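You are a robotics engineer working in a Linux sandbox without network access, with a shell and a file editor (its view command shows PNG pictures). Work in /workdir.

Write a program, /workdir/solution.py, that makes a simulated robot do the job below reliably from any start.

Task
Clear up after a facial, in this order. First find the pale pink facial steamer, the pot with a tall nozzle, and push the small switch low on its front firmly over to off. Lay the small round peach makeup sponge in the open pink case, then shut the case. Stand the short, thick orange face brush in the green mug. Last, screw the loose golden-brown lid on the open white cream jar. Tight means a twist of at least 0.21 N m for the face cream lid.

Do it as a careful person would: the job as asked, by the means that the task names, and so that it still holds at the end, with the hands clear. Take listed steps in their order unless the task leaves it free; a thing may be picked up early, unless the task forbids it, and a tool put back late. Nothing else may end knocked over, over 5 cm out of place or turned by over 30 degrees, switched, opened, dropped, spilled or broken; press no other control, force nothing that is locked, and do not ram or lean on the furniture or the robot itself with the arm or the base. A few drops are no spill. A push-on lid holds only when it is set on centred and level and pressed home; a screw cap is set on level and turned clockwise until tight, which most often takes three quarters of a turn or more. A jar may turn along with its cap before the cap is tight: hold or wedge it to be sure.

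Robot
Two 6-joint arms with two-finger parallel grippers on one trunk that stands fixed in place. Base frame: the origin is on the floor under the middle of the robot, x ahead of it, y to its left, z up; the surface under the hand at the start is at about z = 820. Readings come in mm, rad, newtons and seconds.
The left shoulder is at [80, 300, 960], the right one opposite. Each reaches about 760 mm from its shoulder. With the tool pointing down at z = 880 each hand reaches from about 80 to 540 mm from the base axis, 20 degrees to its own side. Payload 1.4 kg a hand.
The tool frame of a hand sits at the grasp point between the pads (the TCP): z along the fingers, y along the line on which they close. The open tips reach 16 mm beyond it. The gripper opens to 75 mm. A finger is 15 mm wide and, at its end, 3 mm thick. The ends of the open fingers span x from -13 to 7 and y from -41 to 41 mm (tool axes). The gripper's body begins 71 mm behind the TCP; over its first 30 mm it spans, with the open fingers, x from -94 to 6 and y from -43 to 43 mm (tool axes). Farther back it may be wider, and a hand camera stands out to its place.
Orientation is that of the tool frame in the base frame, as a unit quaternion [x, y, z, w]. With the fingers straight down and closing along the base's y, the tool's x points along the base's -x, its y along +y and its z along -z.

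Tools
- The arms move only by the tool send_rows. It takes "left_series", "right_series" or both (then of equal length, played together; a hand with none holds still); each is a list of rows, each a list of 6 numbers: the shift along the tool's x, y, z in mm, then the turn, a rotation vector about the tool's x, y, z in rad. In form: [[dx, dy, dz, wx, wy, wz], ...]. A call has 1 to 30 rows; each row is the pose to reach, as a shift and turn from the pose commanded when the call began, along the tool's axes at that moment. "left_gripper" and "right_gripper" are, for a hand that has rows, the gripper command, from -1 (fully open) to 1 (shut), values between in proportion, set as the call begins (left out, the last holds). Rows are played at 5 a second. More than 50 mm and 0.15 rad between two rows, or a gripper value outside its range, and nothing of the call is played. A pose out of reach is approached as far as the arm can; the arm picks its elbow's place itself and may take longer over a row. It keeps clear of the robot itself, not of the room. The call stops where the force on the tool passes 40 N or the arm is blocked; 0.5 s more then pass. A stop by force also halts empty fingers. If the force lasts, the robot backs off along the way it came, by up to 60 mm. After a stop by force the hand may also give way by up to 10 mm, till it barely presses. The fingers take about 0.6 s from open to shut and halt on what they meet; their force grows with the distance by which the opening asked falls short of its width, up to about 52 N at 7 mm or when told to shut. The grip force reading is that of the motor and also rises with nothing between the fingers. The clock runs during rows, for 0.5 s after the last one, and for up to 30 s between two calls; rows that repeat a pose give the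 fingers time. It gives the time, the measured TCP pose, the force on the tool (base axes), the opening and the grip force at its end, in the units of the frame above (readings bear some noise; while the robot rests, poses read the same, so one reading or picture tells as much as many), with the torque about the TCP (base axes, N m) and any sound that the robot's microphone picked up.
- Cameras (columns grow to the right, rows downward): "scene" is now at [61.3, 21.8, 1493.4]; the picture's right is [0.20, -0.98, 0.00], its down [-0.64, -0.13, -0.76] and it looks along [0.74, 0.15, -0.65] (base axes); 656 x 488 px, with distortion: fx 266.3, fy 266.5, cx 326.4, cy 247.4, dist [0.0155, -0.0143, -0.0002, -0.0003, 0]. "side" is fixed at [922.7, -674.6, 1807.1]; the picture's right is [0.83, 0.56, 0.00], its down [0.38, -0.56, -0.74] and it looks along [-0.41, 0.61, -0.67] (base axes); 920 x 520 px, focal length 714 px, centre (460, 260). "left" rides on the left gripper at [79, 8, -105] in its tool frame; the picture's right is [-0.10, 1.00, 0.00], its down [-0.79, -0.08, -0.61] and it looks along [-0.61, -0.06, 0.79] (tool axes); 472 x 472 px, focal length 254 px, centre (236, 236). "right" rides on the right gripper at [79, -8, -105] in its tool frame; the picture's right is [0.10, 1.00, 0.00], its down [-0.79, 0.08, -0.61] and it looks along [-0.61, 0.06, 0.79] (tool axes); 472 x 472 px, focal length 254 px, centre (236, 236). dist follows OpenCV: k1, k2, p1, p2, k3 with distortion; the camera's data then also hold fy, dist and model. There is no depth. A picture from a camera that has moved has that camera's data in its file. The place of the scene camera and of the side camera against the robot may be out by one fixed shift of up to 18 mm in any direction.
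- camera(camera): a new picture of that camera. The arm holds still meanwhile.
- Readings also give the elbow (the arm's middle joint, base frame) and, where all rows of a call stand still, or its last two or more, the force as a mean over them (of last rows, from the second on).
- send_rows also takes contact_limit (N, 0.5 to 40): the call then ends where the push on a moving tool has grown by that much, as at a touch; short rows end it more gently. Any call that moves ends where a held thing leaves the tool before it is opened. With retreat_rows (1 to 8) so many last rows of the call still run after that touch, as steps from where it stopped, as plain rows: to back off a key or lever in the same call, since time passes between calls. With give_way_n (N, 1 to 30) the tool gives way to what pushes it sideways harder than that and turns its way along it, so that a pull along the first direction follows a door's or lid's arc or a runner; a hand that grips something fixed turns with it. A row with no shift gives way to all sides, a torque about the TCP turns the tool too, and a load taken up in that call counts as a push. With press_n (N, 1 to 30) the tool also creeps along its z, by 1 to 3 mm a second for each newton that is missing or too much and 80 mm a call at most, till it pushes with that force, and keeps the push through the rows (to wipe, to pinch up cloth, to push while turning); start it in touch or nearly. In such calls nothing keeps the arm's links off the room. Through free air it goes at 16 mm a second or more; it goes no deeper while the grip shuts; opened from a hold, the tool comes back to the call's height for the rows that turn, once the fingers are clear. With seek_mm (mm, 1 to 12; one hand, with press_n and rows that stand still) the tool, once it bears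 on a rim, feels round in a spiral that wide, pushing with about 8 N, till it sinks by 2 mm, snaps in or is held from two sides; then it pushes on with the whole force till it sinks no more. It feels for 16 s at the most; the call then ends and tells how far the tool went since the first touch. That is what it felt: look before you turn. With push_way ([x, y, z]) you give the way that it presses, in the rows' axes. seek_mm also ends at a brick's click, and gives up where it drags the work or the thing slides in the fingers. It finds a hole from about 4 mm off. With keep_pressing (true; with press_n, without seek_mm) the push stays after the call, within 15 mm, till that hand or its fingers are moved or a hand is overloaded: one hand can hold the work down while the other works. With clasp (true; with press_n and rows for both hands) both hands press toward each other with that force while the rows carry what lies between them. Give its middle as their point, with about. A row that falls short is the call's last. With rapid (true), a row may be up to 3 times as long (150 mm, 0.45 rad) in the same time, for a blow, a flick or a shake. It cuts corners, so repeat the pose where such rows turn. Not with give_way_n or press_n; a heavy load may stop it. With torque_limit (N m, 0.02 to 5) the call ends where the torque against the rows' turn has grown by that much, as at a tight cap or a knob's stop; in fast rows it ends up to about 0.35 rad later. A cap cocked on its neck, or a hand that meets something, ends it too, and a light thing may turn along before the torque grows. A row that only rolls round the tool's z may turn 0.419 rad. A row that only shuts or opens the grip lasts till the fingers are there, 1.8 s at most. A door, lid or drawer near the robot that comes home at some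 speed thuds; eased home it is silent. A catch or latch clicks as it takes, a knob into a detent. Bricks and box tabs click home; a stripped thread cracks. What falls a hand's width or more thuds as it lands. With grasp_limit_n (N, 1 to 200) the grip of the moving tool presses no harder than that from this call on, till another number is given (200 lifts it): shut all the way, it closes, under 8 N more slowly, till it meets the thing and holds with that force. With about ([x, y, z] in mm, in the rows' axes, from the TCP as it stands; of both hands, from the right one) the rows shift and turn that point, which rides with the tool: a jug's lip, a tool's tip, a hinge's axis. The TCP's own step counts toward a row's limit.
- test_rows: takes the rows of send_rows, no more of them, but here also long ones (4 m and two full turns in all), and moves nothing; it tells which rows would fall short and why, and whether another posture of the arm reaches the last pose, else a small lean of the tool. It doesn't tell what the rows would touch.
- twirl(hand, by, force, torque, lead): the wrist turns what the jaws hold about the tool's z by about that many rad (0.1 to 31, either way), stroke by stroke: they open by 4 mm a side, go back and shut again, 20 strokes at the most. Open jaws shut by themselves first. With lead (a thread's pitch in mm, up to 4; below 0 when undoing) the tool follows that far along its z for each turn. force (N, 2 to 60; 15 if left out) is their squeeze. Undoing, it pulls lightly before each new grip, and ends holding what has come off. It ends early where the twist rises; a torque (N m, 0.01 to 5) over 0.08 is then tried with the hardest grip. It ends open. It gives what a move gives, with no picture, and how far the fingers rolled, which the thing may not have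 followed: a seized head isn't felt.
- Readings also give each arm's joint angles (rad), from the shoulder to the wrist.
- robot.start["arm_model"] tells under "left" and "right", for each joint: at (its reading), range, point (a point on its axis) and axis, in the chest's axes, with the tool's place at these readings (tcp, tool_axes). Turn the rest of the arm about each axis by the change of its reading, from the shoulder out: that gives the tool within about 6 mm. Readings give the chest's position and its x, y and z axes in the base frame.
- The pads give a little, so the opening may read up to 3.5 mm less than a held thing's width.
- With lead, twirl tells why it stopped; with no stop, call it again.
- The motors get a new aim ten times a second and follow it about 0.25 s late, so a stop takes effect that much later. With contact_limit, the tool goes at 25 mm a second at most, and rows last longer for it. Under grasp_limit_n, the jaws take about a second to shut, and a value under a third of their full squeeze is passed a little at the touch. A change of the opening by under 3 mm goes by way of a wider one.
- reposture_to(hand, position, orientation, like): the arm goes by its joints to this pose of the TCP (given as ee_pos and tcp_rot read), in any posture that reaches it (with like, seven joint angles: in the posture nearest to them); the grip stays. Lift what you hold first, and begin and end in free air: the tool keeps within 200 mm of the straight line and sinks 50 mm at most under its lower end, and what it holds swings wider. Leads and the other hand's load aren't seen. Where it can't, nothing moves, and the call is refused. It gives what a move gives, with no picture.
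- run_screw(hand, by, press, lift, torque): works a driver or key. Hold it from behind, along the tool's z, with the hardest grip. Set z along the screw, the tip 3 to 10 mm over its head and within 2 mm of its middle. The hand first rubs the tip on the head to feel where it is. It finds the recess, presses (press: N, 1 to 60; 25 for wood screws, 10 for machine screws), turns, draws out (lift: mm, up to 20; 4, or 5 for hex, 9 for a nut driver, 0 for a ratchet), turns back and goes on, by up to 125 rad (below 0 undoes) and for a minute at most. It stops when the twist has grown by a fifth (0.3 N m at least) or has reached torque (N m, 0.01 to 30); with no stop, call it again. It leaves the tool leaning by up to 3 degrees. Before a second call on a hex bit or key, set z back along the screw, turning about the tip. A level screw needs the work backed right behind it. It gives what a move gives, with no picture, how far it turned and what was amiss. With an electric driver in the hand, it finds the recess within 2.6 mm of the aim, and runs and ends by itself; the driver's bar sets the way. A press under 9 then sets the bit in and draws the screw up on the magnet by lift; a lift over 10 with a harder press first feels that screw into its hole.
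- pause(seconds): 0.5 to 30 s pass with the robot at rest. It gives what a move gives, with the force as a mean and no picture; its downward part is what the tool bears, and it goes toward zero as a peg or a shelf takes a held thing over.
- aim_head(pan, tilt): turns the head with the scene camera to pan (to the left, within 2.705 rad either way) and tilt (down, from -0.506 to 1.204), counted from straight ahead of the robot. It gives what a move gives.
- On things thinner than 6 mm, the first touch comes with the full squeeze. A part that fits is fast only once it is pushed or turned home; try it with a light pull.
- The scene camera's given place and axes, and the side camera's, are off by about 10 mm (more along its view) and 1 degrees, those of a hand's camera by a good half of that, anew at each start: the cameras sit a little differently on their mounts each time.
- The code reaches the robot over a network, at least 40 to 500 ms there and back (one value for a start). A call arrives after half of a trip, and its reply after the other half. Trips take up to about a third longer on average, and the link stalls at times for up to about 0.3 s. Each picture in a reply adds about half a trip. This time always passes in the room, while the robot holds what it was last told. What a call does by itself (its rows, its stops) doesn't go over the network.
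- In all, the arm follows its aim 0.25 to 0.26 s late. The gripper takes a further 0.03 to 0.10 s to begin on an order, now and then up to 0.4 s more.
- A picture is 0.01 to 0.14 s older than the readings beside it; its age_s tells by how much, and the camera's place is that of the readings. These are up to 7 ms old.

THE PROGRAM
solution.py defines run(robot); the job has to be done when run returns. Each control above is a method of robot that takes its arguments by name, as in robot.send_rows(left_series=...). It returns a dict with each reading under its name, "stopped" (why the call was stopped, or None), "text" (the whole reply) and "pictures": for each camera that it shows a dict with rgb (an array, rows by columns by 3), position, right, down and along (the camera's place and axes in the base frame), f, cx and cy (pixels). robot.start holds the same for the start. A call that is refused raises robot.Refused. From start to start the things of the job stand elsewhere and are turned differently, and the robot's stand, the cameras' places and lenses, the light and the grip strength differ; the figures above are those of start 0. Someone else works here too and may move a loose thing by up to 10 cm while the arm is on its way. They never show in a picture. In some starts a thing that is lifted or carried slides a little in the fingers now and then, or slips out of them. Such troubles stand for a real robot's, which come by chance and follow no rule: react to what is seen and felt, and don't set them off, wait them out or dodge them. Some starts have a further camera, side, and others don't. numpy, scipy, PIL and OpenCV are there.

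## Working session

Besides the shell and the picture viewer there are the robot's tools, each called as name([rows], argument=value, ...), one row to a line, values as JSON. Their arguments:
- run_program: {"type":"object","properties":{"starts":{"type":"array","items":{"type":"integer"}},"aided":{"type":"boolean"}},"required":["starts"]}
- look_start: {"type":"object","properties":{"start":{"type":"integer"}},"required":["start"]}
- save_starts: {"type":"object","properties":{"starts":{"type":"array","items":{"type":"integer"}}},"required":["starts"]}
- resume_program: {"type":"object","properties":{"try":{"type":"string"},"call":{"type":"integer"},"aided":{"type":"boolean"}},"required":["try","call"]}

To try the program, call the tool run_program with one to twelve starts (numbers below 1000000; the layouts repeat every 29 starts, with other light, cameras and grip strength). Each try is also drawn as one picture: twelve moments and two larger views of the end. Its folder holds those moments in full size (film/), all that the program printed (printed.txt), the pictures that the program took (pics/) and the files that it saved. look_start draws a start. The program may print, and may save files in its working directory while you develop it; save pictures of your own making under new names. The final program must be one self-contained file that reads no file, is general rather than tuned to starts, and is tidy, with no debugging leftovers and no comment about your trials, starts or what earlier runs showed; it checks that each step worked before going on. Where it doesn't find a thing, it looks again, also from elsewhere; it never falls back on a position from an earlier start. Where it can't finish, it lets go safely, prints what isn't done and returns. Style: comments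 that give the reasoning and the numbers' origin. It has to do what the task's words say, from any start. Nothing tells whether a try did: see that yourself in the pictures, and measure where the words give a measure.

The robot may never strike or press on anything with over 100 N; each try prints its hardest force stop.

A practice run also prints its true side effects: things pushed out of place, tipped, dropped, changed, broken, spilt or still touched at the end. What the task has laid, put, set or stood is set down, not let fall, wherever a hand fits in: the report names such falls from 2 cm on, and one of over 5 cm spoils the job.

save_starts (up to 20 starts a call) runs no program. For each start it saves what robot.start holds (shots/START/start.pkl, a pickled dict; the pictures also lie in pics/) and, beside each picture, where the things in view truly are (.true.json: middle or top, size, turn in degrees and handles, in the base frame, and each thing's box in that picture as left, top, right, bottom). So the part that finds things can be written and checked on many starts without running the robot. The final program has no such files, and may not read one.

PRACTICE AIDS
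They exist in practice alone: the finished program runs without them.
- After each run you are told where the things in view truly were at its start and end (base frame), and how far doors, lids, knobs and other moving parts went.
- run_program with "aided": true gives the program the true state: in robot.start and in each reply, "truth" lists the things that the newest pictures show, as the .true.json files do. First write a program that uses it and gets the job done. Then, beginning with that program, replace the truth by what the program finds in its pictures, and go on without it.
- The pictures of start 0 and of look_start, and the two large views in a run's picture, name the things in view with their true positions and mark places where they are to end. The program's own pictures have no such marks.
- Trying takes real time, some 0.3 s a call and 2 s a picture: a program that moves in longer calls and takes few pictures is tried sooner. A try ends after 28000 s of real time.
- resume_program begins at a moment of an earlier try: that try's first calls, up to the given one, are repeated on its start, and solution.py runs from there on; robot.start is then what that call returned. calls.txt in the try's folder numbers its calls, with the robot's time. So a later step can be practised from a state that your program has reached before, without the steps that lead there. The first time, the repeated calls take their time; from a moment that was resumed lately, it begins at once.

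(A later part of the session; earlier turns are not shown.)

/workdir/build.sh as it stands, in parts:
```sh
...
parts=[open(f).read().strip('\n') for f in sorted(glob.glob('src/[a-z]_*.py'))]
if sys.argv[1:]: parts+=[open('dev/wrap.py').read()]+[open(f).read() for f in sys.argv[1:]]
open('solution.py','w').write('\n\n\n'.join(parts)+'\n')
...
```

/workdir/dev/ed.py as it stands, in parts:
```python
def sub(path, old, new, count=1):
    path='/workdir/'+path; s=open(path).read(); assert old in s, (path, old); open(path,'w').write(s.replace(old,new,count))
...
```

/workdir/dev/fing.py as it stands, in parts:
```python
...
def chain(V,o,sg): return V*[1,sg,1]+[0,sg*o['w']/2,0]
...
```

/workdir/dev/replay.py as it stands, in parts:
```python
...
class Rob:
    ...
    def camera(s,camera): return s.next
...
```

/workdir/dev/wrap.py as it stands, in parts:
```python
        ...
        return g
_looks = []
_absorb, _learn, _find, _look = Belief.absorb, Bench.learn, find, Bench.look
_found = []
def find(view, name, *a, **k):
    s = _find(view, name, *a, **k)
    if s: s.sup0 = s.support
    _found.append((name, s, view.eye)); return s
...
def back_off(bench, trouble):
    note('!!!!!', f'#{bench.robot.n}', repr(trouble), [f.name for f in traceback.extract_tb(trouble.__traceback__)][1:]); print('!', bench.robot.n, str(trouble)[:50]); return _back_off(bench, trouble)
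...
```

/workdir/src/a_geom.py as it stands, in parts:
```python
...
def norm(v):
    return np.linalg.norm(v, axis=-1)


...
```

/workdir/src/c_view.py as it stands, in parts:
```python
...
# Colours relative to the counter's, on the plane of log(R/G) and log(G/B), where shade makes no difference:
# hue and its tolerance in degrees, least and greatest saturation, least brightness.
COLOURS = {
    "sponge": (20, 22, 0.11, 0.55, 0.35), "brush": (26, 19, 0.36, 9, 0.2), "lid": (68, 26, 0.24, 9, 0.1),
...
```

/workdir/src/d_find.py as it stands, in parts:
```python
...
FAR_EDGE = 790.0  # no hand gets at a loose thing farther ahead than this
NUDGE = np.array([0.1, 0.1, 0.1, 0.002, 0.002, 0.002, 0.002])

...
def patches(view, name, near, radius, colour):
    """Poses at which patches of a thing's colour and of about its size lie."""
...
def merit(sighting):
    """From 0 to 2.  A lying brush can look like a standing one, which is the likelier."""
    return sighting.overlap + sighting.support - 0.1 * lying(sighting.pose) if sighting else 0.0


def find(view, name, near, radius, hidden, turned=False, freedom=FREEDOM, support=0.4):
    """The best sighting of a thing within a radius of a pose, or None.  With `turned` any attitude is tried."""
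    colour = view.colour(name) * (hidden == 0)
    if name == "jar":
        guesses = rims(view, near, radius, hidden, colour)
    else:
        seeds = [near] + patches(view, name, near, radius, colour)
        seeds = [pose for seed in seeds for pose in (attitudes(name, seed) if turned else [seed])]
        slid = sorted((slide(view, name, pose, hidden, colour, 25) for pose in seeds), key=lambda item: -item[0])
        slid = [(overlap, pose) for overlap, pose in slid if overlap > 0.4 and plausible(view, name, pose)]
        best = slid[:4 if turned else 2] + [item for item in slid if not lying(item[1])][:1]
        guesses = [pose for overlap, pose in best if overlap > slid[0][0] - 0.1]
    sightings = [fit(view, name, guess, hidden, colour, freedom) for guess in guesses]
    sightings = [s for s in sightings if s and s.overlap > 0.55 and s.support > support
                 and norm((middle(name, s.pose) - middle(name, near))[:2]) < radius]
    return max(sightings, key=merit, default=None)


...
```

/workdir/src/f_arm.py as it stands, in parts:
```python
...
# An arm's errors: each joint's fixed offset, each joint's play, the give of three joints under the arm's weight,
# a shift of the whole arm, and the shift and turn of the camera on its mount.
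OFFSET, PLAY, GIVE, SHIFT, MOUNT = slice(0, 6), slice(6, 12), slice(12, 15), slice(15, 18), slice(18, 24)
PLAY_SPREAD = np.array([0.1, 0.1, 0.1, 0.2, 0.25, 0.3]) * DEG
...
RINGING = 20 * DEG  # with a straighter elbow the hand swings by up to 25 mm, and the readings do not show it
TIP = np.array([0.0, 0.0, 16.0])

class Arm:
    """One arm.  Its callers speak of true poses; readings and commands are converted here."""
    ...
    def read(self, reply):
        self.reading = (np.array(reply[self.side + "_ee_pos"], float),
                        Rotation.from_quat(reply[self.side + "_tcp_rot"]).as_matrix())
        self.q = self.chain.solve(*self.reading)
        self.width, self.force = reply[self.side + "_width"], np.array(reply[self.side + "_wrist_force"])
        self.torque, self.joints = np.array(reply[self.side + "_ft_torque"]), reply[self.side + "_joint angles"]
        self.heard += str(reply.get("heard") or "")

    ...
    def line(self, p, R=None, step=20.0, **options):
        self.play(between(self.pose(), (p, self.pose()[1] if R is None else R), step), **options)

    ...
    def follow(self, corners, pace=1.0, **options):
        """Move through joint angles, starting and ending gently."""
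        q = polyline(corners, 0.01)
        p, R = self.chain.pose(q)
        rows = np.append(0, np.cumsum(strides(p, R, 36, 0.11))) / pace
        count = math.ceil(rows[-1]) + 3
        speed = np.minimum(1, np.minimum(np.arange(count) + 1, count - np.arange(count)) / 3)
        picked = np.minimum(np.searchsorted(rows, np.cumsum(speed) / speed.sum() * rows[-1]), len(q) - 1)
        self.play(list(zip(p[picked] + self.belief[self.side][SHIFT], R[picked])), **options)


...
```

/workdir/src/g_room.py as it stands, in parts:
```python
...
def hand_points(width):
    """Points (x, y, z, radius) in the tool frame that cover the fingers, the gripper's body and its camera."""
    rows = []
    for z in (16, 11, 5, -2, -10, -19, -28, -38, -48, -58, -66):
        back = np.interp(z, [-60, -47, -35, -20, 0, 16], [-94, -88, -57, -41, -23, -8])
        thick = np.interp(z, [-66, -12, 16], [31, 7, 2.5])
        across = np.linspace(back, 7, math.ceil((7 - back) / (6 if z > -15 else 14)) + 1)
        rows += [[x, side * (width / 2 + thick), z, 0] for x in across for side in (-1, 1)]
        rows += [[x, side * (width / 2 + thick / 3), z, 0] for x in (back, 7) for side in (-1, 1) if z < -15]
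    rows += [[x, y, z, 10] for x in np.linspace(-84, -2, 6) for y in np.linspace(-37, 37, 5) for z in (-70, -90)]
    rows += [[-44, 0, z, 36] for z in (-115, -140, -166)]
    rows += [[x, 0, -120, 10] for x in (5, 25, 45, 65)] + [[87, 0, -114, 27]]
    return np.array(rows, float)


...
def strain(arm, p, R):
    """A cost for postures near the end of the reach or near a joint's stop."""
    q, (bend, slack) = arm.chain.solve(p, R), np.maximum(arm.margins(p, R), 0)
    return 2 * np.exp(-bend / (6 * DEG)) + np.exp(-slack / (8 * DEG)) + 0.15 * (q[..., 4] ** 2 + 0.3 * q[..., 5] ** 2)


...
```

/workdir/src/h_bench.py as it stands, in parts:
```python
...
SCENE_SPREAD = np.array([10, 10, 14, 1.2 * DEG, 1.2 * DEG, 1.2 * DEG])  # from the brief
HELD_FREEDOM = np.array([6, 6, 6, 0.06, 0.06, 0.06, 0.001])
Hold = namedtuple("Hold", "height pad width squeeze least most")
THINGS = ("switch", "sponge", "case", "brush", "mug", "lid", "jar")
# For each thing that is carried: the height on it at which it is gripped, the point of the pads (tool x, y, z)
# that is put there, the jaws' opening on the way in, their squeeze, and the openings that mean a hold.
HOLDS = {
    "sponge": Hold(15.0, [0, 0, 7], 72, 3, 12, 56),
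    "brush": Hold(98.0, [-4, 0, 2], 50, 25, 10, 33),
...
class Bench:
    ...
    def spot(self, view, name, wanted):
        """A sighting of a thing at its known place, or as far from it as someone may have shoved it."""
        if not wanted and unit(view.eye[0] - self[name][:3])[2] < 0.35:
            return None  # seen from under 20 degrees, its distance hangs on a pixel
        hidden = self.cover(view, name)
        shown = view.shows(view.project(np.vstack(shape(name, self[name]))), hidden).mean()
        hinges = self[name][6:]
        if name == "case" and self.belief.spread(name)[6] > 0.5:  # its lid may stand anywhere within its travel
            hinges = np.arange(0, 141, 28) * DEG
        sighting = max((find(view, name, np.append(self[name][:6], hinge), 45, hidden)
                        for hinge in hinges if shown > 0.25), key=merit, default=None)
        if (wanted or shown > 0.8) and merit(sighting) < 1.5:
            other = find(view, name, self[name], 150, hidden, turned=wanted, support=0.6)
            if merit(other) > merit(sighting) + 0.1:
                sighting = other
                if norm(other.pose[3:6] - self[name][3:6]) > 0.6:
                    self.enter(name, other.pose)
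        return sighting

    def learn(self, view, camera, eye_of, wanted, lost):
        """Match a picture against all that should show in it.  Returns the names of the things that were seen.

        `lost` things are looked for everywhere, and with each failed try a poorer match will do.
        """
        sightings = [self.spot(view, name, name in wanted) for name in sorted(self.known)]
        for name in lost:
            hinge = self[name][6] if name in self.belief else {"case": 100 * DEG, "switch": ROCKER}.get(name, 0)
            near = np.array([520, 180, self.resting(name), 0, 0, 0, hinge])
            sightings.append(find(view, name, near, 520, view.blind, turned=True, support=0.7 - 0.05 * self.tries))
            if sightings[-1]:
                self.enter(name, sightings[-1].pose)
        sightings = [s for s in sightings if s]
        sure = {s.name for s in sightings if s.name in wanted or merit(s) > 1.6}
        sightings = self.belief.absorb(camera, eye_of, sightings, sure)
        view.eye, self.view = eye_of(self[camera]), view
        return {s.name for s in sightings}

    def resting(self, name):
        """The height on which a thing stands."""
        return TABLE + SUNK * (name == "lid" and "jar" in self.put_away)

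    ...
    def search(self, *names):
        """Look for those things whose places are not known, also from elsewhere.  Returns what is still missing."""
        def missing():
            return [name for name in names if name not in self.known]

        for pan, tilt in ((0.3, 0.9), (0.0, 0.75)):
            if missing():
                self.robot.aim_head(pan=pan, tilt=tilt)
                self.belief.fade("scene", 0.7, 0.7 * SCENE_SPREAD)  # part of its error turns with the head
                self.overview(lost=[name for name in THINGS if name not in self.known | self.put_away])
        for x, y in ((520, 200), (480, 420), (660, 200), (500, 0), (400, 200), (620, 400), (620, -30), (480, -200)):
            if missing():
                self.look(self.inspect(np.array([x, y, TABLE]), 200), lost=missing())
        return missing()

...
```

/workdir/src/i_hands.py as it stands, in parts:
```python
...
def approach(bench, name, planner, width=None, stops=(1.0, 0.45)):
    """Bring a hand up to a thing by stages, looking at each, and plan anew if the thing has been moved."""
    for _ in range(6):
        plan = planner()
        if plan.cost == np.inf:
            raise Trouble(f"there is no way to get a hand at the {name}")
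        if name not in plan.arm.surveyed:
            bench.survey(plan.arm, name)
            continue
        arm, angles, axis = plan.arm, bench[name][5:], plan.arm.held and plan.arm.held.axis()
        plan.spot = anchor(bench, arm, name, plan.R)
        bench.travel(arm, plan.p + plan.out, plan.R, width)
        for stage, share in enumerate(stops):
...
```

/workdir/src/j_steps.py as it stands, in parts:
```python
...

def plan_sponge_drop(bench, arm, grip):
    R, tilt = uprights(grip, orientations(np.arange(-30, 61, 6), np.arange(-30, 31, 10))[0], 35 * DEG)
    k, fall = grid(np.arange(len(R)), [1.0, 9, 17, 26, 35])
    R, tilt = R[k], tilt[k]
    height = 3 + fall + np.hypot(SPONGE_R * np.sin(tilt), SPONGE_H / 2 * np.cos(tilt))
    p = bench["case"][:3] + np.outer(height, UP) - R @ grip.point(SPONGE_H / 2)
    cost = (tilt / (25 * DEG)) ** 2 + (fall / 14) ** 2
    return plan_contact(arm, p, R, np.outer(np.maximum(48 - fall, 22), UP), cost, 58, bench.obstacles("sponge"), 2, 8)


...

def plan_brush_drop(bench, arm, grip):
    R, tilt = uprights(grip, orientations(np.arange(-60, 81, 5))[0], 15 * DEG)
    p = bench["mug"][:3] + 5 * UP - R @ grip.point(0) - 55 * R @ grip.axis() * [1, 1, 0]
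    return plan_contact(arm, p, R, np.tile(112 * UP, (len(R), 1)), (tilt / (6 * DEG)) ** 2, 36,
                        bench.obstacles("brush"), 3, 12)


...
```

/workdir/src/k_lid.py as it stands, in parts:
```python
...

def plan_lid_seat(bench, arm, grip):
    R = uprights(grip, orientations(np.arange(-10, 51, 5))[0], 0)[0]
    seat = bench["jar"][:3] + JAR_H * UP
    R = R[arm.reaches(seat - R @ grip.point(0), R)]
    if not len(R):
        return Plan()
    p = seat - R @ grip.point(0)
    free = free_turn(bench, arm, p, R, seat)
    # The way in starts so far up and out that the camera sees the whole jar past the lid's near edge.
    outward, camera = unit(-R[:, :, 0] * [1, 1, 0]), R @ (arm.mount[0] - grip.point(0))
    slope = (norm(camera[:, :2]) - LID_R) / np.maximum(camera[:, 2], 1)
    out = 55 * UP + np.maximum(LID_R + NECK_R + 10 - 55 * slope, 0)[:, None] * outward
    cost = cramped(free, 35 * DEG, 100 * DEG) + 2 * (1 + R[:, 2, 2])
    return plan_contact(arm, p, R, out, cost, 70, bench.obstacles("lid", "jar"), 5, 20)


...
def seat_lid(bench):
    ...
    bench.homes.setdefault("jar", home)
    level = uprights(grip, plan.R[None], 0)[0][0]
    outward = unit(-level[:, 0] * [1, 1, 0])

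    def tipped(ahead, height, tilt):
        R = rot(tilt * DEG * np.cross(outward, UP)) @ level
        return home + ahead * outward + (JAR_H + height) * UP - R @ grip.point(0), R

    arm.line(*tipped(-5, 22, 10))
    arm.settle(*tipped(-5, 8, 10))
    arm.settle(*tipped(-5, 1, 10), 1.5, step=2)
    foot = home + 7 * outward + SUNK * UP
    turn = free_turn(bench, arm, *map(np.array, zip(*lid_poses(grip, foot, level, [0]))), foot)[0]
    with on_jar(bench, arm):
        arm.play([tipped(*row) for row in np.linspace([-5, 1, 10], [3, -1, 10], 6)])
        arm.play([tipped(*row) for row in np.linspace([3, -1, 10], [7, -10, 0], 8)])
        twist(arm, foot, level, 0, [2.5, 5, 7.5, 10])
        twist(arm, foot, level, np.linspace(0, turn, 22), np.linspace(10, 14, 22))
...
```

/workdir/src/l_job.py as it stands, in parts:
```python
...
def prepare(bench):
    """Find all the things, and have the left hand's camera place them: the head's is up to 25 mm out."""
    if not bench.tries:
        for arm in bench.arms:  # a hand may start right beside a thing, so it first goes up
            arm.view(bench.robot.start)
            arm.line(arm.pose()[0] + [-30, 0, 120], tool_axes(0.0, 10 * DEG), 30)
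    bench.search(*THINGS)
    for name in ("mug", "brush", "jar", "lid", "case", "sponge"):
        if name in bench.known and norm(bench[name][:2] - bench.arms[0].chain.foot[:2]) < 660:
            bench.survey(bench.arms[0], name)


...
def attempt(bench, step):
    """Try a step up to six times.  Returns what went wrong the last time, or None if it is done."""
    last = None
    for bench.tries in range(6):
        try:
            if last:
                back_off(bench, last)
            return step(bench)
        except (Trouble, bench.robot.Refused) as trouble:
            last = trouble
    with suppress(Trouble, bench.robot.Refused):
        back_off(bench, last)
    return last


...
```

```bash
cd /workdir && python3 - <<'P'
import sys; sys.path.insert(0,'dev')
from ed import *
sub('src/f_arm.py','''        self.width, self.force = reply[self.side + "_width"], np.array(reply[self.side + "_wrist_force"])
        self.torque, self.joints = np.array(reply[self.side + "_ft_torque"]), reply[self.side + "_joint angles"]
''','''        self.width, self.joints = reply[self.side + "_width"], reply[self.side + "_joint angles"]
        self.torque = np.array(reply[self.side + "_ft_torque"])
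''')
sub('dev/wrap.py','_looks = []\n','''_looks = []
_read = Arm.read
def _read2(self, reply): _read(self, reply); self.force = np.array(reply[self.side + "_wrist_force"])
Arm.read = _read2
''')
sub('src/c_view.py','''# hue and its tolerance in degrees, least and greatest saturation, least brightness.
''','''# hue and its tolerance in degrees, least and greatest saturation, least brightness.  They were read off the
# things' pixels, and the tolerances span both their lit and their shaded sides.
''')
sub('src/d_find.py','''    """The best sighting of a thing within a radius of a pose, or None.  With `turned` any attitude is tried."""
''','''    """The best sighting of a thing within a radius of a pose, or None.  With `turned` any attitude is tried.

    A thing in full view overlaps its colour by 0.8 or more and has most of its outline on edges.  The limits here
    are lower, so that one that is partly hidden or in deep shade still passes.
    """
''')
sub('src/d_find.py','''NUDGE = np.array([0.1, 0.1, 0.1, 0.002, 0.002, 0.002, 0.002])''','''NUDGE = np.array([0.1, 0.1, 0.1, 0.002, 0.002, 0.002, 0.002])  # steps for numerical slopes, well under a pixel''')
sub('src/f_arm.py','''# a shift of the whole arm, and the shift and turn of the camera on its mount.
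''','''# a shift of the whole arm, and the shift and turn of the camera on its mount.  Their spreads add up to what the
# brief gives: 2 to 6 degrees at the fingertips, and 5 mm and half a degree for the camera.
''')
sub('src/f_arm.py','''TIP = np.array([0.0, 0.0, 16.0])''','''TIP = np.array([0.0, 0.0, 16.0])  # the fingertips in the tool frame, from the brief''')
sub('src/f_arm.py','''        """Move through joint angles, starting and ending gently."""''','''        """Move through joint angles, starting and ending gently, at up to three quarters of what a row allows."""''')
sub('src/g_room.py','''    """Points (x, y, z, radius) in the tool frame that cover the fingers, the gripper's body and its camera."""''',
'''    """Points (x, y, z, radius) in the tool frame that cover the fingers, the gripper's body and its camera.

    The tips and the body have the brief's sizes; the fingers' taper between them was measured in pictures.
    """''')
sub('src/g_room.py','''    """A cost for postures near the end of the reach or near a joint's stop."""''',
'''    """A cost for postures near the end of the reach or near a joint's stop.

    All costs share one scale: under 1 is comfortable, and 3 is the most that any one drawback is worth.
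    """''')
sub('src/h_bench.py','''# that is put there, the jaws' opening on the way in, their squeeze, and the openings that mean a hold.
''','''# that is put there, the jaws' opening on the way in, their squeeze, and the openings that mean a hold.
# At 3 N the sponge squashes to about 40 mm; the brush's head is 21 mm thick, its belly 31; the lid is 60 across.
''')
sub('src/h_bench.py','''HELD_FREEDOM = np.array([6, 6, 6, 0.06, 0.06, 0.06, 0.001])
''','''HELD_FREEDOM = np.array([6, 6, 6, 0.06, 0.06, 0.06, 0.001])  # how far a thing may slide and swing in the fingers
''')
sub('src/h_bench.py','''        if (wanted or shown > 0.8) and merit(sighting) < 1.5:
            other = find(view, name, self[name], 150, hidden, turned=wanted, support=0.6)
''','''        if (wanted or shown > 0.8) and merit(sighting) < 1.5:  # a poor match; a shove may be 100 mm long
            other = find(view, name, self[name], 150, hidden, turned=wanted, support=0.6)
''')
sub('src/h_bench.py','''            near = np.array([520, 180, self.resting(name), 0, 0, 0, hinge])
''','''            near = np.array([520, 180, self.resting(name), 0, 0, 0, hinge])  # the circle covers the work's whole area
''')
sub('src/h_bench.py','''        """Look for those things whose places are not known, also from elsewhere.  Returns what is still missing."""''',
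'''        """Look for those things whose places are not known.  Returns what is still missing.

        The head looks in two directions, and then a hand's camera goes over the counter in overlapping patches.
        """''')
sub('src/i_hands.py','''    """Bring a hand up to a thing by stages, looking at each, and plan anew if the thing has been moved."""''',
'''    """Bring a hand up to a thing by stages, looking at each, and plan anew if the thing has been moved.

    A first close look corrects a place by up to 15 mm and a second by up to 6; more than that means a shove.
    """''')
sub('src/j_steps.py','''def plan_sponge_drop(bench, arm, grip):
''','''def plan_sponge_drop(bench, arm, grip):
    """The fingers hardly fit into the case beside the sponge, so it may be let go tilted or a little above the floor.

    The longest fall allowed, 35 mm, stays clear of the 50 mm that count as a drop.
    """
''')
sub('src/j_steps.py','''def plan_brush_drop(bench, arm, grip):
''','''def plan_brush_drop(bench, arm, grip):
    """The brush's foot goes down to the mug's floor, 4 mm up, from a height at which it clears the rim."""
''')
sub('src/k_lid.py','''def plan_lid_seat(bench, arm, grip):
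''','''def plan_lid_seat(bench, arm, grip):
    """A pose that holds the lid level on the jar and leaves the wrist room for the first turn."""
''')
sub('src/k_lid.py','''    arm.line(*tipped(-5, 22, 10))
''','''    # Tipped by 10 degrees, the low edge hangs 5 mm under the rim; 5 mm of offset exceed the arm's aiming error.
    arm.line(*tipped(-5, 22, 10))
''')
sub('src/l_job.py','''    last = None
    for bench.tries in range(6):
        try:
            if last:
                back_off(bench, last)
            return step(bench)
        except (Trouble, bench.robot.Refused) as trouble:
            last = trouble
    with suppress(Trouble, bench.robot.Refused):
''','''    last, mishaps = None, (Trouble, bench.robot.Refused, ValueError, cv2.error)  # the last two: a fit gone astray
    for bench.tries in range(6):
        try:
            if last:
                back_off(bench, last)
            return step(bench)
        except mishaps as trouble:
            last = trouble
    with suppress(*mishaps):
''')
sub('src/l_job.py','''norm(bench[name][:2] - bench.arms[0].chain.foot[:2]) < 660:''','''norm(bench[name][:2] - bench.arms[0].chain.foot[:2]) < 660:  # within its reach''')
P
./build.sh && python3 dev/lint.py; ./build.sh dev/full.py
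```

```text
1937 lines
1490     # A picture checks the ear: a fit that starts from the right state stays within 3 degrees of it.
1706     # The way in starts so far up and out that the camera sees the whole jar past the lid's near edge.
```

run_program(starts=[231,233,234,235,238,239,240,242,243,244,245,254], aided=true)

```text
start 231: the program ran to its end; ended at 369 s after 189 calls; force stops 0; side effects: none; picture: runs/041_start231/film.png
truly, at the start (base frame, mm): steamer switch middle [776.0, 165.0, 836.0], turned to 9.0 degrees (shut -9.0, open 9.0); makeup sponge middle [660.0, 30.0, 834.0]; travel soap case lid middle [591.0, -89.0, 892.0], turned to 100.0 degrees (shut 0.0, open 140.0); silicone face brush middle [447.0, 343.0, 879.0], turned 53.0 degrees; mint mug top [548.0, 503.0, 824.0], turned 99.0 degrees; face cream jar middle [525.0, 229.0, 843.0], turned 145.0 degrees; electric toothbrush middle [469.0, -380.0, 840.0], turned -90.0 degrees; mouthwash bottle middle [500.0, -450.0, 904.0], turned -90.0 degrees; mouthwash cap middle [500.0, -450.0, 982.0], turned -90.0 degrees; electric toothbrush middle [479.0, -495.0, 840.0], turned -90.0 degrees; travel soap case middle [610.0, -125.0, 838.0], turned 28.0 degrees; hand soap bottle middle [570.0, -550.0, 886.0], turned -90.0 degrees; face cream lid middle [520.0, 90.0, 826.0], turned -90.0 degrees; hand soap pump middle [559.0, -550.0, 975.0], slid to -0.0 (shut 0.0, open 12.0); tooth mug middle [546.0, 518.0, 869.0], turned 99.0 degrees; nail polish cap middle [700.0, -200.0, 858.0], turned -90.0 degrees
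truly, at the end (base frame, mm): steamer switch middle [778.0, 165.0, 836.0], turned to -9.0 degrees (shut -9.0, open 9.0); makeup sponge middle [617.0, -128.0, 838.0]; travel soap case top [612.0, -129.0, 823.0], turned 28.0 degrees; travel soap case lid middle [612.0, -129.0, 859.0], turned to -0.0 degrees (shut 0.0, open 140.0); silicone face brush middle [549.0, 504.0, 883.0], turned 73.0 degrees; mint mug top [548.0, 503.0, 824.0], turned 99.0 degrees; face cream jar middle [522.0, 231.0, 843.0], turned 150.0 degrees; face cream lid middle [522.0, 231.0, 864.0], turned 108.0 degrees; folded glasses middle [700.0, 420.0, 841.0], turned -85.0 degrees; tooth mug middle [546.0, 518.0, 869.0], turned 99.0 degrees; left bench drawer middle [610.0, 396.0, 669.0], slid to 0.0 (shut 0.0, open 400.0); comb middle [815.0, 310.0, 822.0], turned -82.0 degrees; jade bangle middle [805.0, 440.0, 825.0], turned -90.0 degrees; facial steamer middle [866.0, 160.0, 927.0], turned -90.0 degrees; travel soap case middle [612.0, -129.0, 838.0], turned 28.0 degrees; UV start key middle [892.0, 305.0, 865.0], slid to -0.0 (shut 0.0, open 3.0)
truly, parts that move: steamer switch turns from -9 (shut) to 9 (open) degrees: 9 at the start, -9 to 9 on the way, -9 at the end; travel soap case lid turns from 0 (shut) to 140 (open) degrees: 100 at the start, -0 to 100 on the way, -0 at the end; hand soap pump slides from 0 (shut) to 12 (open) mm: -0 at the start, -0 to -0 on the way, -0 at the end; middle bench drawer slides from 0 (shut) to 400 (open) mm: 0 at the start, 0 to 0 on the way, 0 at the end; left bench drawer slides from 0 (shut) to 400 (open) mm: 0 at the start, 0 to 0 on the way, 0 at the end; UV start key slides from 0 (shut) to 3 (open) mm: -0 at the start, -0 to -0 on the way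, -0 at the end; steamer nozzle turns from 0 (shut) to 45 (open) degrees: -0 at the start, -0 to -0 on the way, -0 at the end; UV steriliser lid turns from 0 (shut) to 100 (open) degrees: -0 at the start, -0 to -0 on the way, -0 at the end
All done.

start 233: the program ran to its end; ended at 457 s after 251 calls; force stops 1, the hardest at 40 N; side effects: none; picture: runs/041_start233/film.png
truly, at the start (base frame, mm): steamer switch middle [776.0, 115.0, 836.0], turned to 9.0 degrees (shut -9.0, open 9.0); makeup sponge middle [660.0, -20.0, 834.0]; travel soap case top [669.0, -133.0, 823.0], turned 63.0 degrees; travel soap case lid middle [633.0, -114.0, 892.0], turned to 100.0 degrees (shut 0.0, open 140.0); silicone face brush middle [629.0, 193.0, 879.0], turned -152.0 degrees; mint mug top [454.0, 385.0, 824.0], turned -99.0 degrees; face cream jar middle [473.0, 139.0, 843.0], turned -84.0 degrees; tooth mug middle [451.0, 370.0, 869.0], turned -99.0 degrees; electric toothbrush middle [469.0, -430.0, 840.0], turned -90.0 degrees; mouthwash bottle middle [500.0, -500.0, 904.0], turned -90.0 degrees; mouthwash cap middle [500.0, -500.0, 982.0], turned -90.0 degrees; electric toothbrush middle [479.0, -545.0, 840.0], turned -90.0 degrees; nail polish cap middle [700.0, -250.0, 858.0], turned -90.0 degrees; nail polish bottle middle [700.0, -250.0, 837.0], turned -90.0 degrees; middle bench drawer middle [610.0, -201.0, 669.0], slid to 0.0 (shut 0.0, open 400.0); travel soap case middle [669.0, -133.0, 838.0], turned 63.0 degrees
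truly, at the end (base frame, mm): steamer switch middle [776.0, 115.0, 836.0], turned to -9.0 degrees (shut -9.0, open 9.0); makeup sponge middle [672.0, -132.0, 838.0]; travel soap case top [671.0, -133.0, 823.0], turned 63.0 degrees; travel soap case lid middle [671.0, -133.0, 859.0], turned to -0.0 degrees (shut 0.0, open 140.0); silicone face brush middle [450.0, 384.0, 883.0], turned -122.0 degrees; mint mug top [454.0, 385.0, 824.0], turned -99.0 degrees; face cream jar middle [471.0, 136.0, 843.0], turned -81.0 degrees; face cream lid middle [471.0, 136.0, 864.0], turned 110.0 degrees; tooth mug middle [451.0, 370.0, 869.0], turned -99.0 degrees; folded glasses middle [700.0, 370.0, 841.0], turned -85.0 degrees; travel soap case middle [671.0, -133.0, 838.0], turned 63.0 degrees; left bench drawer middle [610.0, 346.0, 669.0], slid to 0.0 (shut 0.0, open 400.0); comb middle [815.0, 260.0, 822.0], turned -82.0 degrees; mouthwash cap middle [500.0, -500.0, 982.0], turned -90.0 degrees; facial steamer middle [864.0, 110.0, 927.0], turned -90.0 degrees; mouthwash bottle middle [500.0, -500.0, 904.0], turned -90.0 degrees
truly, parts that move: steamer switch turns from -9 (shut) to 9 (open) degrees: 9 at the start, -9 to 9 on the way, -9 at the end; travel soap case lid turns from 0 (shut) to 140 (open) degrees: 100 at the start, -0 to 100 on the way, -0 at the end; middle bench drawer slides from 0 (shut) to 400 (open) mm: 0 at the start, 0 to 0 on the way, 0 at the end; left bench drawer slides from 0 (shut) to 400 (open) mm: 0 at the start, 0 to 0 on the way, 0 at the end; UV start key slides from 0 (shut) to 3 (open) mm: -0 at the start, -0 to -0 on the way, -0 at the end; steamer nozzle turns from 0 (shut) to 45 (open) degrees: -0 at the start, -0 to -0 on the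 way, -0 at the end; toothbrush key slides from 0 (shut) to 3 (open) mm: 0.3 at the start, 0.3 to 0.3 on the way, 0.3 at the end; hand soap pump slides from 0 (shut) to 12 (open) mm: -0 at the start, -0 to -0 on the way, -0 at the end
All done.

start 234: the program ran to its end; ended at 377 s after 221 calls; force stops 0; side effects: none; picture: runs/041_start234/film.png
truly, at the start (base frame, mm): steamer switch middle [726.0, 165.0, 836.0], turned to 9.0 degrees (shut -9.0, open 9.0); makeup sponge middle [610.0, 30.0, 834.0]; travel soap case top [480.0, -116.0, 823.0], turned 171.0 degrees; travel soap case lid middle [474.0, -156.0, 892.0], turned to 100.0 degrees (shut 0.0, open 140.0); silicone face brush middle [602.0, 211.0, 879.0], turned 157.0 degrees; face cream jar middle [449.0, 242.0, 843.0], turned 109.0 degrees; electric toothbrush middle [419.0, -380.0, 840.0], turned -90.0 degrees; mouthwash bottle middle [450.0, -450.0, 904.0], turned -90.0 degrees; tooth mug middle [391.0, 467.0, 869.0], turned -166.0 degrees; mouthwash cap middle [450.0, -450.0, 982.0], turned -90.0 degrees; travel soap case middle [480.0, -116.0, 838.0], turned 171.0 degrees; electric toothbrush middle [429.0, -495.0, 840.0], turned -90.0 degrees; face cream lid middle [470.0, 90.0, 826.0], turned -90.0 degrees; nail polish cap middle [650.0, -200.0, 858.0], turned -90.0 degrees; folded glasses middle [650.0, 420.0, 841.0], turned -85.0 degrees; nail polish bottle middle [650.0, -200.0, 837.0], turned -90.0 degrees
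truly, at the end (base frame, mm): steamer switch middle [726.0, 165.0, 836.0], turned to -9.0 degrees (shut -9.0, open 9.0); makeup sponge middle [479.0, -117.0, 838.0]; travel soap case top [481.0, -113.0, 823.0], turned 171.0 degrees; travel soap case lid middle [482.0, -113.0, 859.0], turned to -0.0 degrees (shut 0.0, open 140.0); silicone face brush middle [405.0, 471.0, 883.0], turned -152.0 degrees; face cream jar middle [448.0, 239.0, 843.0], turned 121.0 degrees; face cream lid middle [448.0, 239.0, 864.0], turned 112.0 degrees; tooth mug middle [391.0, 467.0, 869.0], turned -166.0 degrees; folded glasses middle [650.0, 420.0, 841.0], turned -85.0 degrees; left bench drawer middle [560.0, 396.0, 669.0], slid to 0.0 (shut 0.0, open 400.0); comb middle [765.0, 310.0, 822.0], turned -82.0 degrees; travel soap case middle [481.0, -113.0, 838.0], turned 171.0 degrees; jade bangle middle [755.0, 440.0, 825.0], turned -90.0 degrees; mouthwash bottle middle [450.0, -450.0, 904.0], turned -90.0 degrees; facial steamer middle [814.0, 160.0, 927.0], turned -90.0 degrees; hand soap pump middle [509.0, -550.0, 975.0], slid to -0.0 (shut 0.0, open 12.0)
truly, parts that move: steamer switch turns from -9 (shut) to 9 (open) degrees: 9 at the start, -9 to 9 on the way, -9 at the end; travel soap case lid turns from 0 (shut) to 140 (open) degrees: 100 at the start, -0 to 100 on the way, -0 at the end; hand soap pump slides from 0 (shut) to 12 (open) mm: -0 at the start, -0 to -0 on the way, -0 at the end; left bench drawer slides from 0 (shut) to 400 (open) mm: 0 at the start, 0 to 0 on the way, 0 at the end; UV start key slides from 0 (shut) to 3 (open) mm: -0 at the start, -0 to -0 on the way, -0 at the end; steamer nozzle turns from 0 (shut) to 45 (open) degrees: -0 at the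 start, -0 to -0 on the way, -0 at the end; middle bench drawer slides from 0 (shut) to 400 (open) mm: 0 at the start, 0 to 0 on the way, 0 at the end
All done.

start 235: the program ran to its end; ended at 394 s after 232 calls; force stops 1, the hardest at 40 N; side effects: none; picture: runs/041_start235/film.png
truly, at the start (base frame, mm): steamer switch middle [676.0, 115.0, 836.0], turned to 9.0 degrees (shut -9.0, open 9.0); makeup sponge middle [560.0, -20.0, 834.0]; travel soap case top [452.0, -202.0, 823.0], turned -156.0 degrees; travel soap case lid middle [469.0, -239.0, 892.0], turned to 100.0 degrees (shut 0.0, open 140.0); silicone face brush middle [389.0, 261.0, 879.0], turned -34.0 degrees; face cream jar middle [452.0, 174.0, 843.0], turned 166.0 degrees; folded glasses middle [600.0, 370.0, 841.0], turned -85.0 degrees; electric toothbrush middle [369.0, -430.0, 840.0], turned -90.0 degrees; travel soap case middle [452.0, -202.0, 838.0], turned -156.0 degrees; mouthwash bottle middle [400.0, -500.0, 904.0], turned -90.0 degrees; tooth mug middle [470.0, 513.0, 869.0], turned -159.0 degrees; left bench drawer middle [510.0, 346.0, 669.0], slid to 0.0 (shut 0.0, open 400.0); comb middle [715.0, 260.0, 822.0], turned -82.0 degrees; jade bangle middle [705.0, 390.0, 825.0], turned -90.0 degrees; face cream lid middle [420.0, 40.0, 826.0], turned -90.0 degrees; electric toothbrush middle [379.0, -545.0, 840.0], turned -90.0 degrees
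truly, at the end (base frame, mm): steamer switch middle [676.0, 115.0, 836.0], turned to -9.0 degrees (shut -9.0, open 9.0); makeup sponge middle [452.0, -197.0, 838.0]; travel soap case top [450.0, -198.0, 823.0], turned -157.0 degrees; travel soap case lid middle [450.0, -197.0, 859.0], turned to -0.0 degrees (shut 0.0, open 140.0); silicone face brush middle [483.0, 519.0, 883.0], turned 7.0 degrees; face cream jar middle [450.0, 171.0, 843.0], turned 112.0 degrees; face cream lid middle [450.0, 171.0, 864.0], turned 49.0 degrees; folded glasses middle [600.0, 370.0, 841.0], turned -85.0 degrees; comb middle [715.0, 260.0, 822.0], turned -82.0 degrees; left bench drawer middle [510.0, 346.0, 669.0], slid to 0.0 (shut 0.0, open 400.0); tooth mug middle [470.0, 513.0, 869.0], turned -159.0 degrees; facial steamer middle [765.0, 110.0, 927.0], turned -90.0 degrees; jade bangle middle [705.0, 390.0, 825.0], turned -90.0 degrees; mouthwash bottle middle [400.0, -500.0, 904.0], turned -90.0 degrees; travel soap case middle [450.0, -198.0, 838.0], turned -157.0 degrees; steamer nozzle middle [806.0, 110.0, 1056.0], turned to -0.0 degrees (shut 0.0, open 45.0)
truly, parts that move: steamer switch turns from -9 (shut) to 9 (open) degrees: 9 at the start, -9 to 9 on the way, -9 at the end; travel soap case lid turns from 0 (shut) to 140 (open) degrees: 100 at the start, -0 to 100 on the way, -0 at the end; left bench drawer slides from 0 (shut) to 400 (open) mm: 0 at the start, 0 to 0 on the way, 0 at the end; middle bench drawer slides from 0 (shut) to 400 (open) mm: 0 at the start, 0 to 0 on the way, 0 at the end; ultrasonic start key slides from 0 (shut) to 3 (open) mm: -0 at the start, -0 to -0 on the way, -0 at the end; hand soap pump slides from 0 (shut) to 12 (open)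 mm: -0 at the start, -0 to -0 on the way, -0 at the end; UV start key slides from 0 (shut) to 3 (open) mm: -0 at the start, -0 to -0 on the way, -0 at the end; steamer nozzle turns from 0 (shut) to 45 (open) degrees: -0 at the start, -0 to -0 on the way, -0 at the end
! 177 stopped in row 6 (left hand): the force on the too
All done.

start 238: the program ran to its end; ended at 517 s after 238 calls; force stops 0; side effects: none; picture: runs/041_start238/film.png
truly, at the start (base frame, mm): steamer switch middle [726.0, 215.0, 836.0], turned to 9.0 degrees (shut -9.0, open 9.0); makeup sponge middle [610.0, 80.0, 834.0]; travel soap case top [421.0, -46.0, 823.0], turned -163.0 degrees; travel soap case lid middle [433.0, -85.0, 892.0], turned to 100.0 degrees (shut 0.0, open 140.0); silicone face brush middle [514.0, 367.0, 879.0], turned -118.0 degrees; mint mug top [375.0, 511.0, 824.0], turned 108.0 degrees; face cream jar middle [560.0, 178.0, 843.0], turned 179.0 degrees; electric toothbrush middle [419.0, -330.0, 840.0], turned -90.0 degrees; mouthwash bottle middle [450.0, -400.0, 904.0], turned -90.0 degrees; mouthwash cap middle [450.0, -400.0, 982.0], turned -90.0 degrees; electric toothbrush middle [429.0, -445.0, 840.0], turned -90.0 degrees; face cream lid middle [470.0, 140.0, 826.0], turned -90.0 degrees; tooth mug middle [370.0, 526.0, 869.0], turned 108.0 degrees; hand soap bottle middle [520.0, -500.0, 886.0], turned -90.0 degrees; hand soap pump middle [509.0, -500.0, 975.0], slid to -0.0 (shut 0.0, open 12.0); travel soap case middle [421.0, -46.0, 838.0], turned -163.0 degrees
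truly, at the end (base frame, mm): steamer switch middle [726.0, 215.0, 836.0], turned to -9.0 degrees (shut -9.0, open 9.0); makeup sponge middle [421.0, -46.0, 838.0]; travel soap case top [421.0, -45.0, 823.0], turned -163.0 degrees; travel soap case lid middle [420.0, -44.0, 859.0], turned to -0.0 degrees (shut 0.0, open 140.0); silicone face brush middle [374.0, 511.0, 883.0], turned -77.0 degrees; face cream jar middle [555.0, 176.0, 843.0], turned 176.0 degrees; face cream lid middle [555.0, 176.0, 864.0], turned 117.0 degrees; travel soap case middle [421.0, -45.0, 838.0], turned -163.0 degrees; facial steamer middle [814.0, 210.0, 927.0], turned -90.0 degrees; comb middle [765.0, 360.0, 822.0], turned -82.0 degrees; folded glasses middle [650.0, 470.0, 841.0], turned -85.0 degrees; gel nail tip middle [740.0, -57.0, 849.0], turned -90.0 degrees; gel nail tip middle [740.0, -76.0, 849.0], turned -90.0 degrees; gel nail tip middle [740.0, -95.0, 849.0], turned -90.0 degrees; steamer nozzle middle [856.0, 210.0, 1056.0], turned to -0.0 degrees (shut 0.0, open 45.0); nail polish cap middle [650.0, -150.0, 858.0], turned -90.0 degrees
truly, parts that move: steamer switch turns from -9 (shut) to 9 (open) degrees: 9 at the start, -9 to 9 on the way, -9 at the end; travel soap case lid turns from 0 (shut) to 140 (open) degrees: 100 at the start, -0 to 100 on the way, -0 at the end; hand soap pump slides from 0 (shut) to 12 (open) mm: -0 at the start, -0 to -0 on the way, -0 at the end; left bench drawer slides from 0 (shut) to 400 (open) mm: 0 at the start, 0 to 0 on the way, 0 at the end; UV start key slides from 0 (shut) to 3 (open) mm: -0 at the start, -0 to -0 on the way, -0 at the end; steamer nozzle turns from 0 (shut) to 45 (open) degrees: -0 at the start, -0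 to -0 on the way, -0 at the end; middle bench drawer slides from 0 (shut) to 400 (open) mm: 0 at the start, 0 to 0 on the way, 0 at the end
All done.

start 239: the program ran to its end; ended at 376 s after 203 calls; force stops 0; side effects: none; picture: runs/041_start239/film.png
truly, at the start (base frame, mm): steamer switch middle [726.0, 165.0, 836.0], turned to 9.0 degrees (shut -9.0, open 9.0); makeup sponge middle [610.0, 30.0, 834.0]; travel soap case top [474.0, -99.0, 823.0], turned -147.0 degrees; travel soap case lid middle [496.0, -133.0, 892.0], turned to 100.0 degrees (shut 0.0, open 140.0); silicone face brush middle [455.0, 345.0, 879.0], turned -66.0 degrees; mint mug top [444.0, 474.0, 824.0], turned -172.0 degrees; face cream jar middle [493.0, 219.0, 843.0], turned -172.0 degrees; electric toothbrush middle [419.0, -380.0, 840.0], turned -90.0 degrees; mouthwash bottle middle [450.0, -450.0, 904.0], turned -90.0 degrees; mouthwash cap middle [450.0, -450.0, 982.0], turned -90.0 degrees; travel soap case middle [474.0, -99.0, 838.0], turned -147.0 degrees; tooth mug middle [428.0, 472.0, 869.0], turned -172.0 degrees; electric toothbrush middle [429.0, -495.0, 840.0], turned -90.0 degrees; face cream lid middle [470.0, 90.0, 826.0], turned -90.0 degrees; nail polish cap middle [650.0, -200.0, 858.0], turned -90.0 degrees; nail polish bottle middle [650.0, -200.0, 837.0], turned -90.0 degrees
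truly, at the end (base frame, mm): steamer switch middle [726.0, 165.0, 836.0], turned to -9.0 degrees (shut -9.0, open 9.0); makeup sponge middle [472.0, -96.0, 838.0]; travel soap case top [473.0, -97.0, 823.0], turned -147.0 degrees; travel soap case lid middle [473.0, -96.0, 859.0], turned to -0.0 degrees (shut 0.0, open 140.0); silicone face brush middle [446.0, 476.0, 883.0], turned -16.0 degrees; face cream jar middle [489.0, 217.0, 843.0], turned -166.0 degrees; face cream lid middle [489.0, 217.0, 864.0], turned 119.0 degrees; tooth mug middle [428.0, 472.0, 869.0], turned -172.0 degrees; folded glasses middle [650.0, 420.0, 841.0], turned -85.0 degrees; comb middle [765.0, 310.0, 822.0], turned -82.0 degrees; left bench drawer middle [560.0, 396.0, 669.0], slid to 0.0 (shut 0.0, open 400.0); travel soap case middle [473.0, -97.0, 838.0], turned -147.0 degrees; facial steamer middle [814.0, 160.0, 927.0], turned -90.0 degrees; jade bangle middle [755.0, 440.0, 825.0], turned -90.0 degrees; UV start key middle [842.0, 305.0, 865.0], slid to -0.0 (shut 0.0, open 3.0); mouthwash cap middle [450.0, -450.0, 982.0], turned -90.0 degrees
truly, parts that move: steamer switch turns from -9 (shut) to 9 (open) degrees: 9 at the start, -9 to 9 on the way, -9 at the end; travel soap case lid turns from 0 (shut) to 140 (open) degrees: 100 at the start, -0 to 100 on the way, -0 at the end; hand soap pump slides from 0 (shut) to 12 (open) mm: -0 at the start, -0 to -0 on the way, -0 at the end; left bench drawer slides from 0 (shut) to 400 (open) mm: 0 at the start, 0 to 0 on the way, 0 at the end; middle bench drawer slides from 0 (shut) to 400 (open) mm: 0 at the start, 0 to 0 on the way, 0 at the end; steamer nozzle turns from 0 (shut) to 45 (open) degrees: -0 at the start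, -0 to -0 on the way, -0 at the end; UV start key slides from 0 (shut) to 3 (open) mm: -0 at the start, -0 to -0 on the way, -0 at the end
All done.

start 240: the program ran to its end; ended at 340 s after 181 calls; force stops 0; side effects: none; picture: runs/041_start240/film.png
truly, at the start (base frame, mm): steamer switch middle [776.0, 215.0, 836.0], turned to 9.0 degrees (shut -9.0, open 9.0); makeup sponge middle [660.0, 80.0, 834.0]; travel soap case top [430.0, -5.0, 823.0], turned -155.0 degrees; travel soap case lid middle [447.0, -42.0, 892.0], turned to 100.0 degrees (shut 0.0, open 140.0); silicone face brush middle [552.0, 237.0, 879.0], turned -144.0 degrees; mint mug top [573.0, 490.0, 824.0], turned -165.0 degrees; face cream jar middle [440.0, 338.0, 843.0], turned 1.0 degrees; mouthwash bottle middle [500.0, -400.0, 904.0], turned -90.0 degrees; electric toothbrush middle [469.0, -330.0, 840.0], turned -90.0 degrees; mouthwash cap middle [500.0, -400.0, 982.0], turned -90.0 degrees; electric toothbrush middle [479.0, -445.0, 840.0], turned -90.0 degrees; face cream lid middle [520.0, 140.0, 826.0], turned -90.0 degrees; tooth mug middle [558.0, 486.0, 869.0], turned -165.0 degrees; hand soap bottle middle [570.0, -500.0, 886.0], turned -90.0 degrees; hand soap pump middle [559.0, -500.0, 975.0], slid to -0.0 (shut 0.0, open 12.0); travel soap case middle [430.0, -5.0, 838.0], turned -155.0 degrees
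truly, at the end (base frame, mm): steamer switch middle [776.0, 215.0, 836.0], turned to -9.0 degrees (shut -9.0, open 9.0); makeup sponge middle [429.0, -6.0, 838.0]; travel soap case top [430.0, -3.0, 823.0], turned -155.0 degrees; travel soap case lid middle [430.0, -2.0, 859.0], turned to -0.0 degrees (shut 0.0, open 140.0); silicone face brush middle [565.0, 491.0, 883.0], turned -123.0 degrees; face cream jar middle [443.0, 330.0, 843.0], turned 0.0 degrees; face cream lid middle [443.0, 330.0, 864.0], turned 127.0 degrees; tooth mug middle [558.0, 486.0, 869.0], turned -165.0 degrees; folded glasses middle [700.0, 470.0, 841.0], turned -85.0 degrees; left bench drawer middle [610.0, 446.0, 669.0], slid to 0.0 (shut 0.0, open 400.0); travel soap case middle [430.0, -3.0, 838.0], turned -155.0 degrees; comb middle [815.0, 360.0, 822.0], turned -82.0 degrees; jade bangle middle [805.0, 490.0, 825.0], turned -90.0 degrees; water jug middle [732.0, 636.0, 895.0], turned -120.0 degrees
truly, parts that move: steamer switch turns from -9 (shut) to 9 (open) degrees: 9 at the start, -9 to 9 on the way, -9 at the end; travel soap case lid turns from 0 (shut) to 140 (open) degrees: 100 at the start, -0 to 100 on the way, -0 at the end; hand soap pump slides from 0 (shut) to 12 (open) mm: -0 at the start, -0 to -0 on the way, -0 at the end; left bench drawer slides from 0 (shut) to 400 (open) mm: 0 at the start, 0 to 0 on the way, 0 at the end; UV start key slides from 0 (shut) to 3 (open) mm: -0 at the start, -0 to -0 on the way, -0 at the end; steamer nozzle turns from 0 (shut) to 45 (open) degrees: -0 at the start, -0 to -0 on the way, -0 at the end; middle bench drawer slides from 0 (shut) to 400 (open) mm: 0 at the start, 0 to 0 on the way, 0 at the end; ultrasonic start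 key slides from 0 (shut) to 3 (open) mm: -0 at the start, -0 to -0 on the way, -0 at the end
All done.

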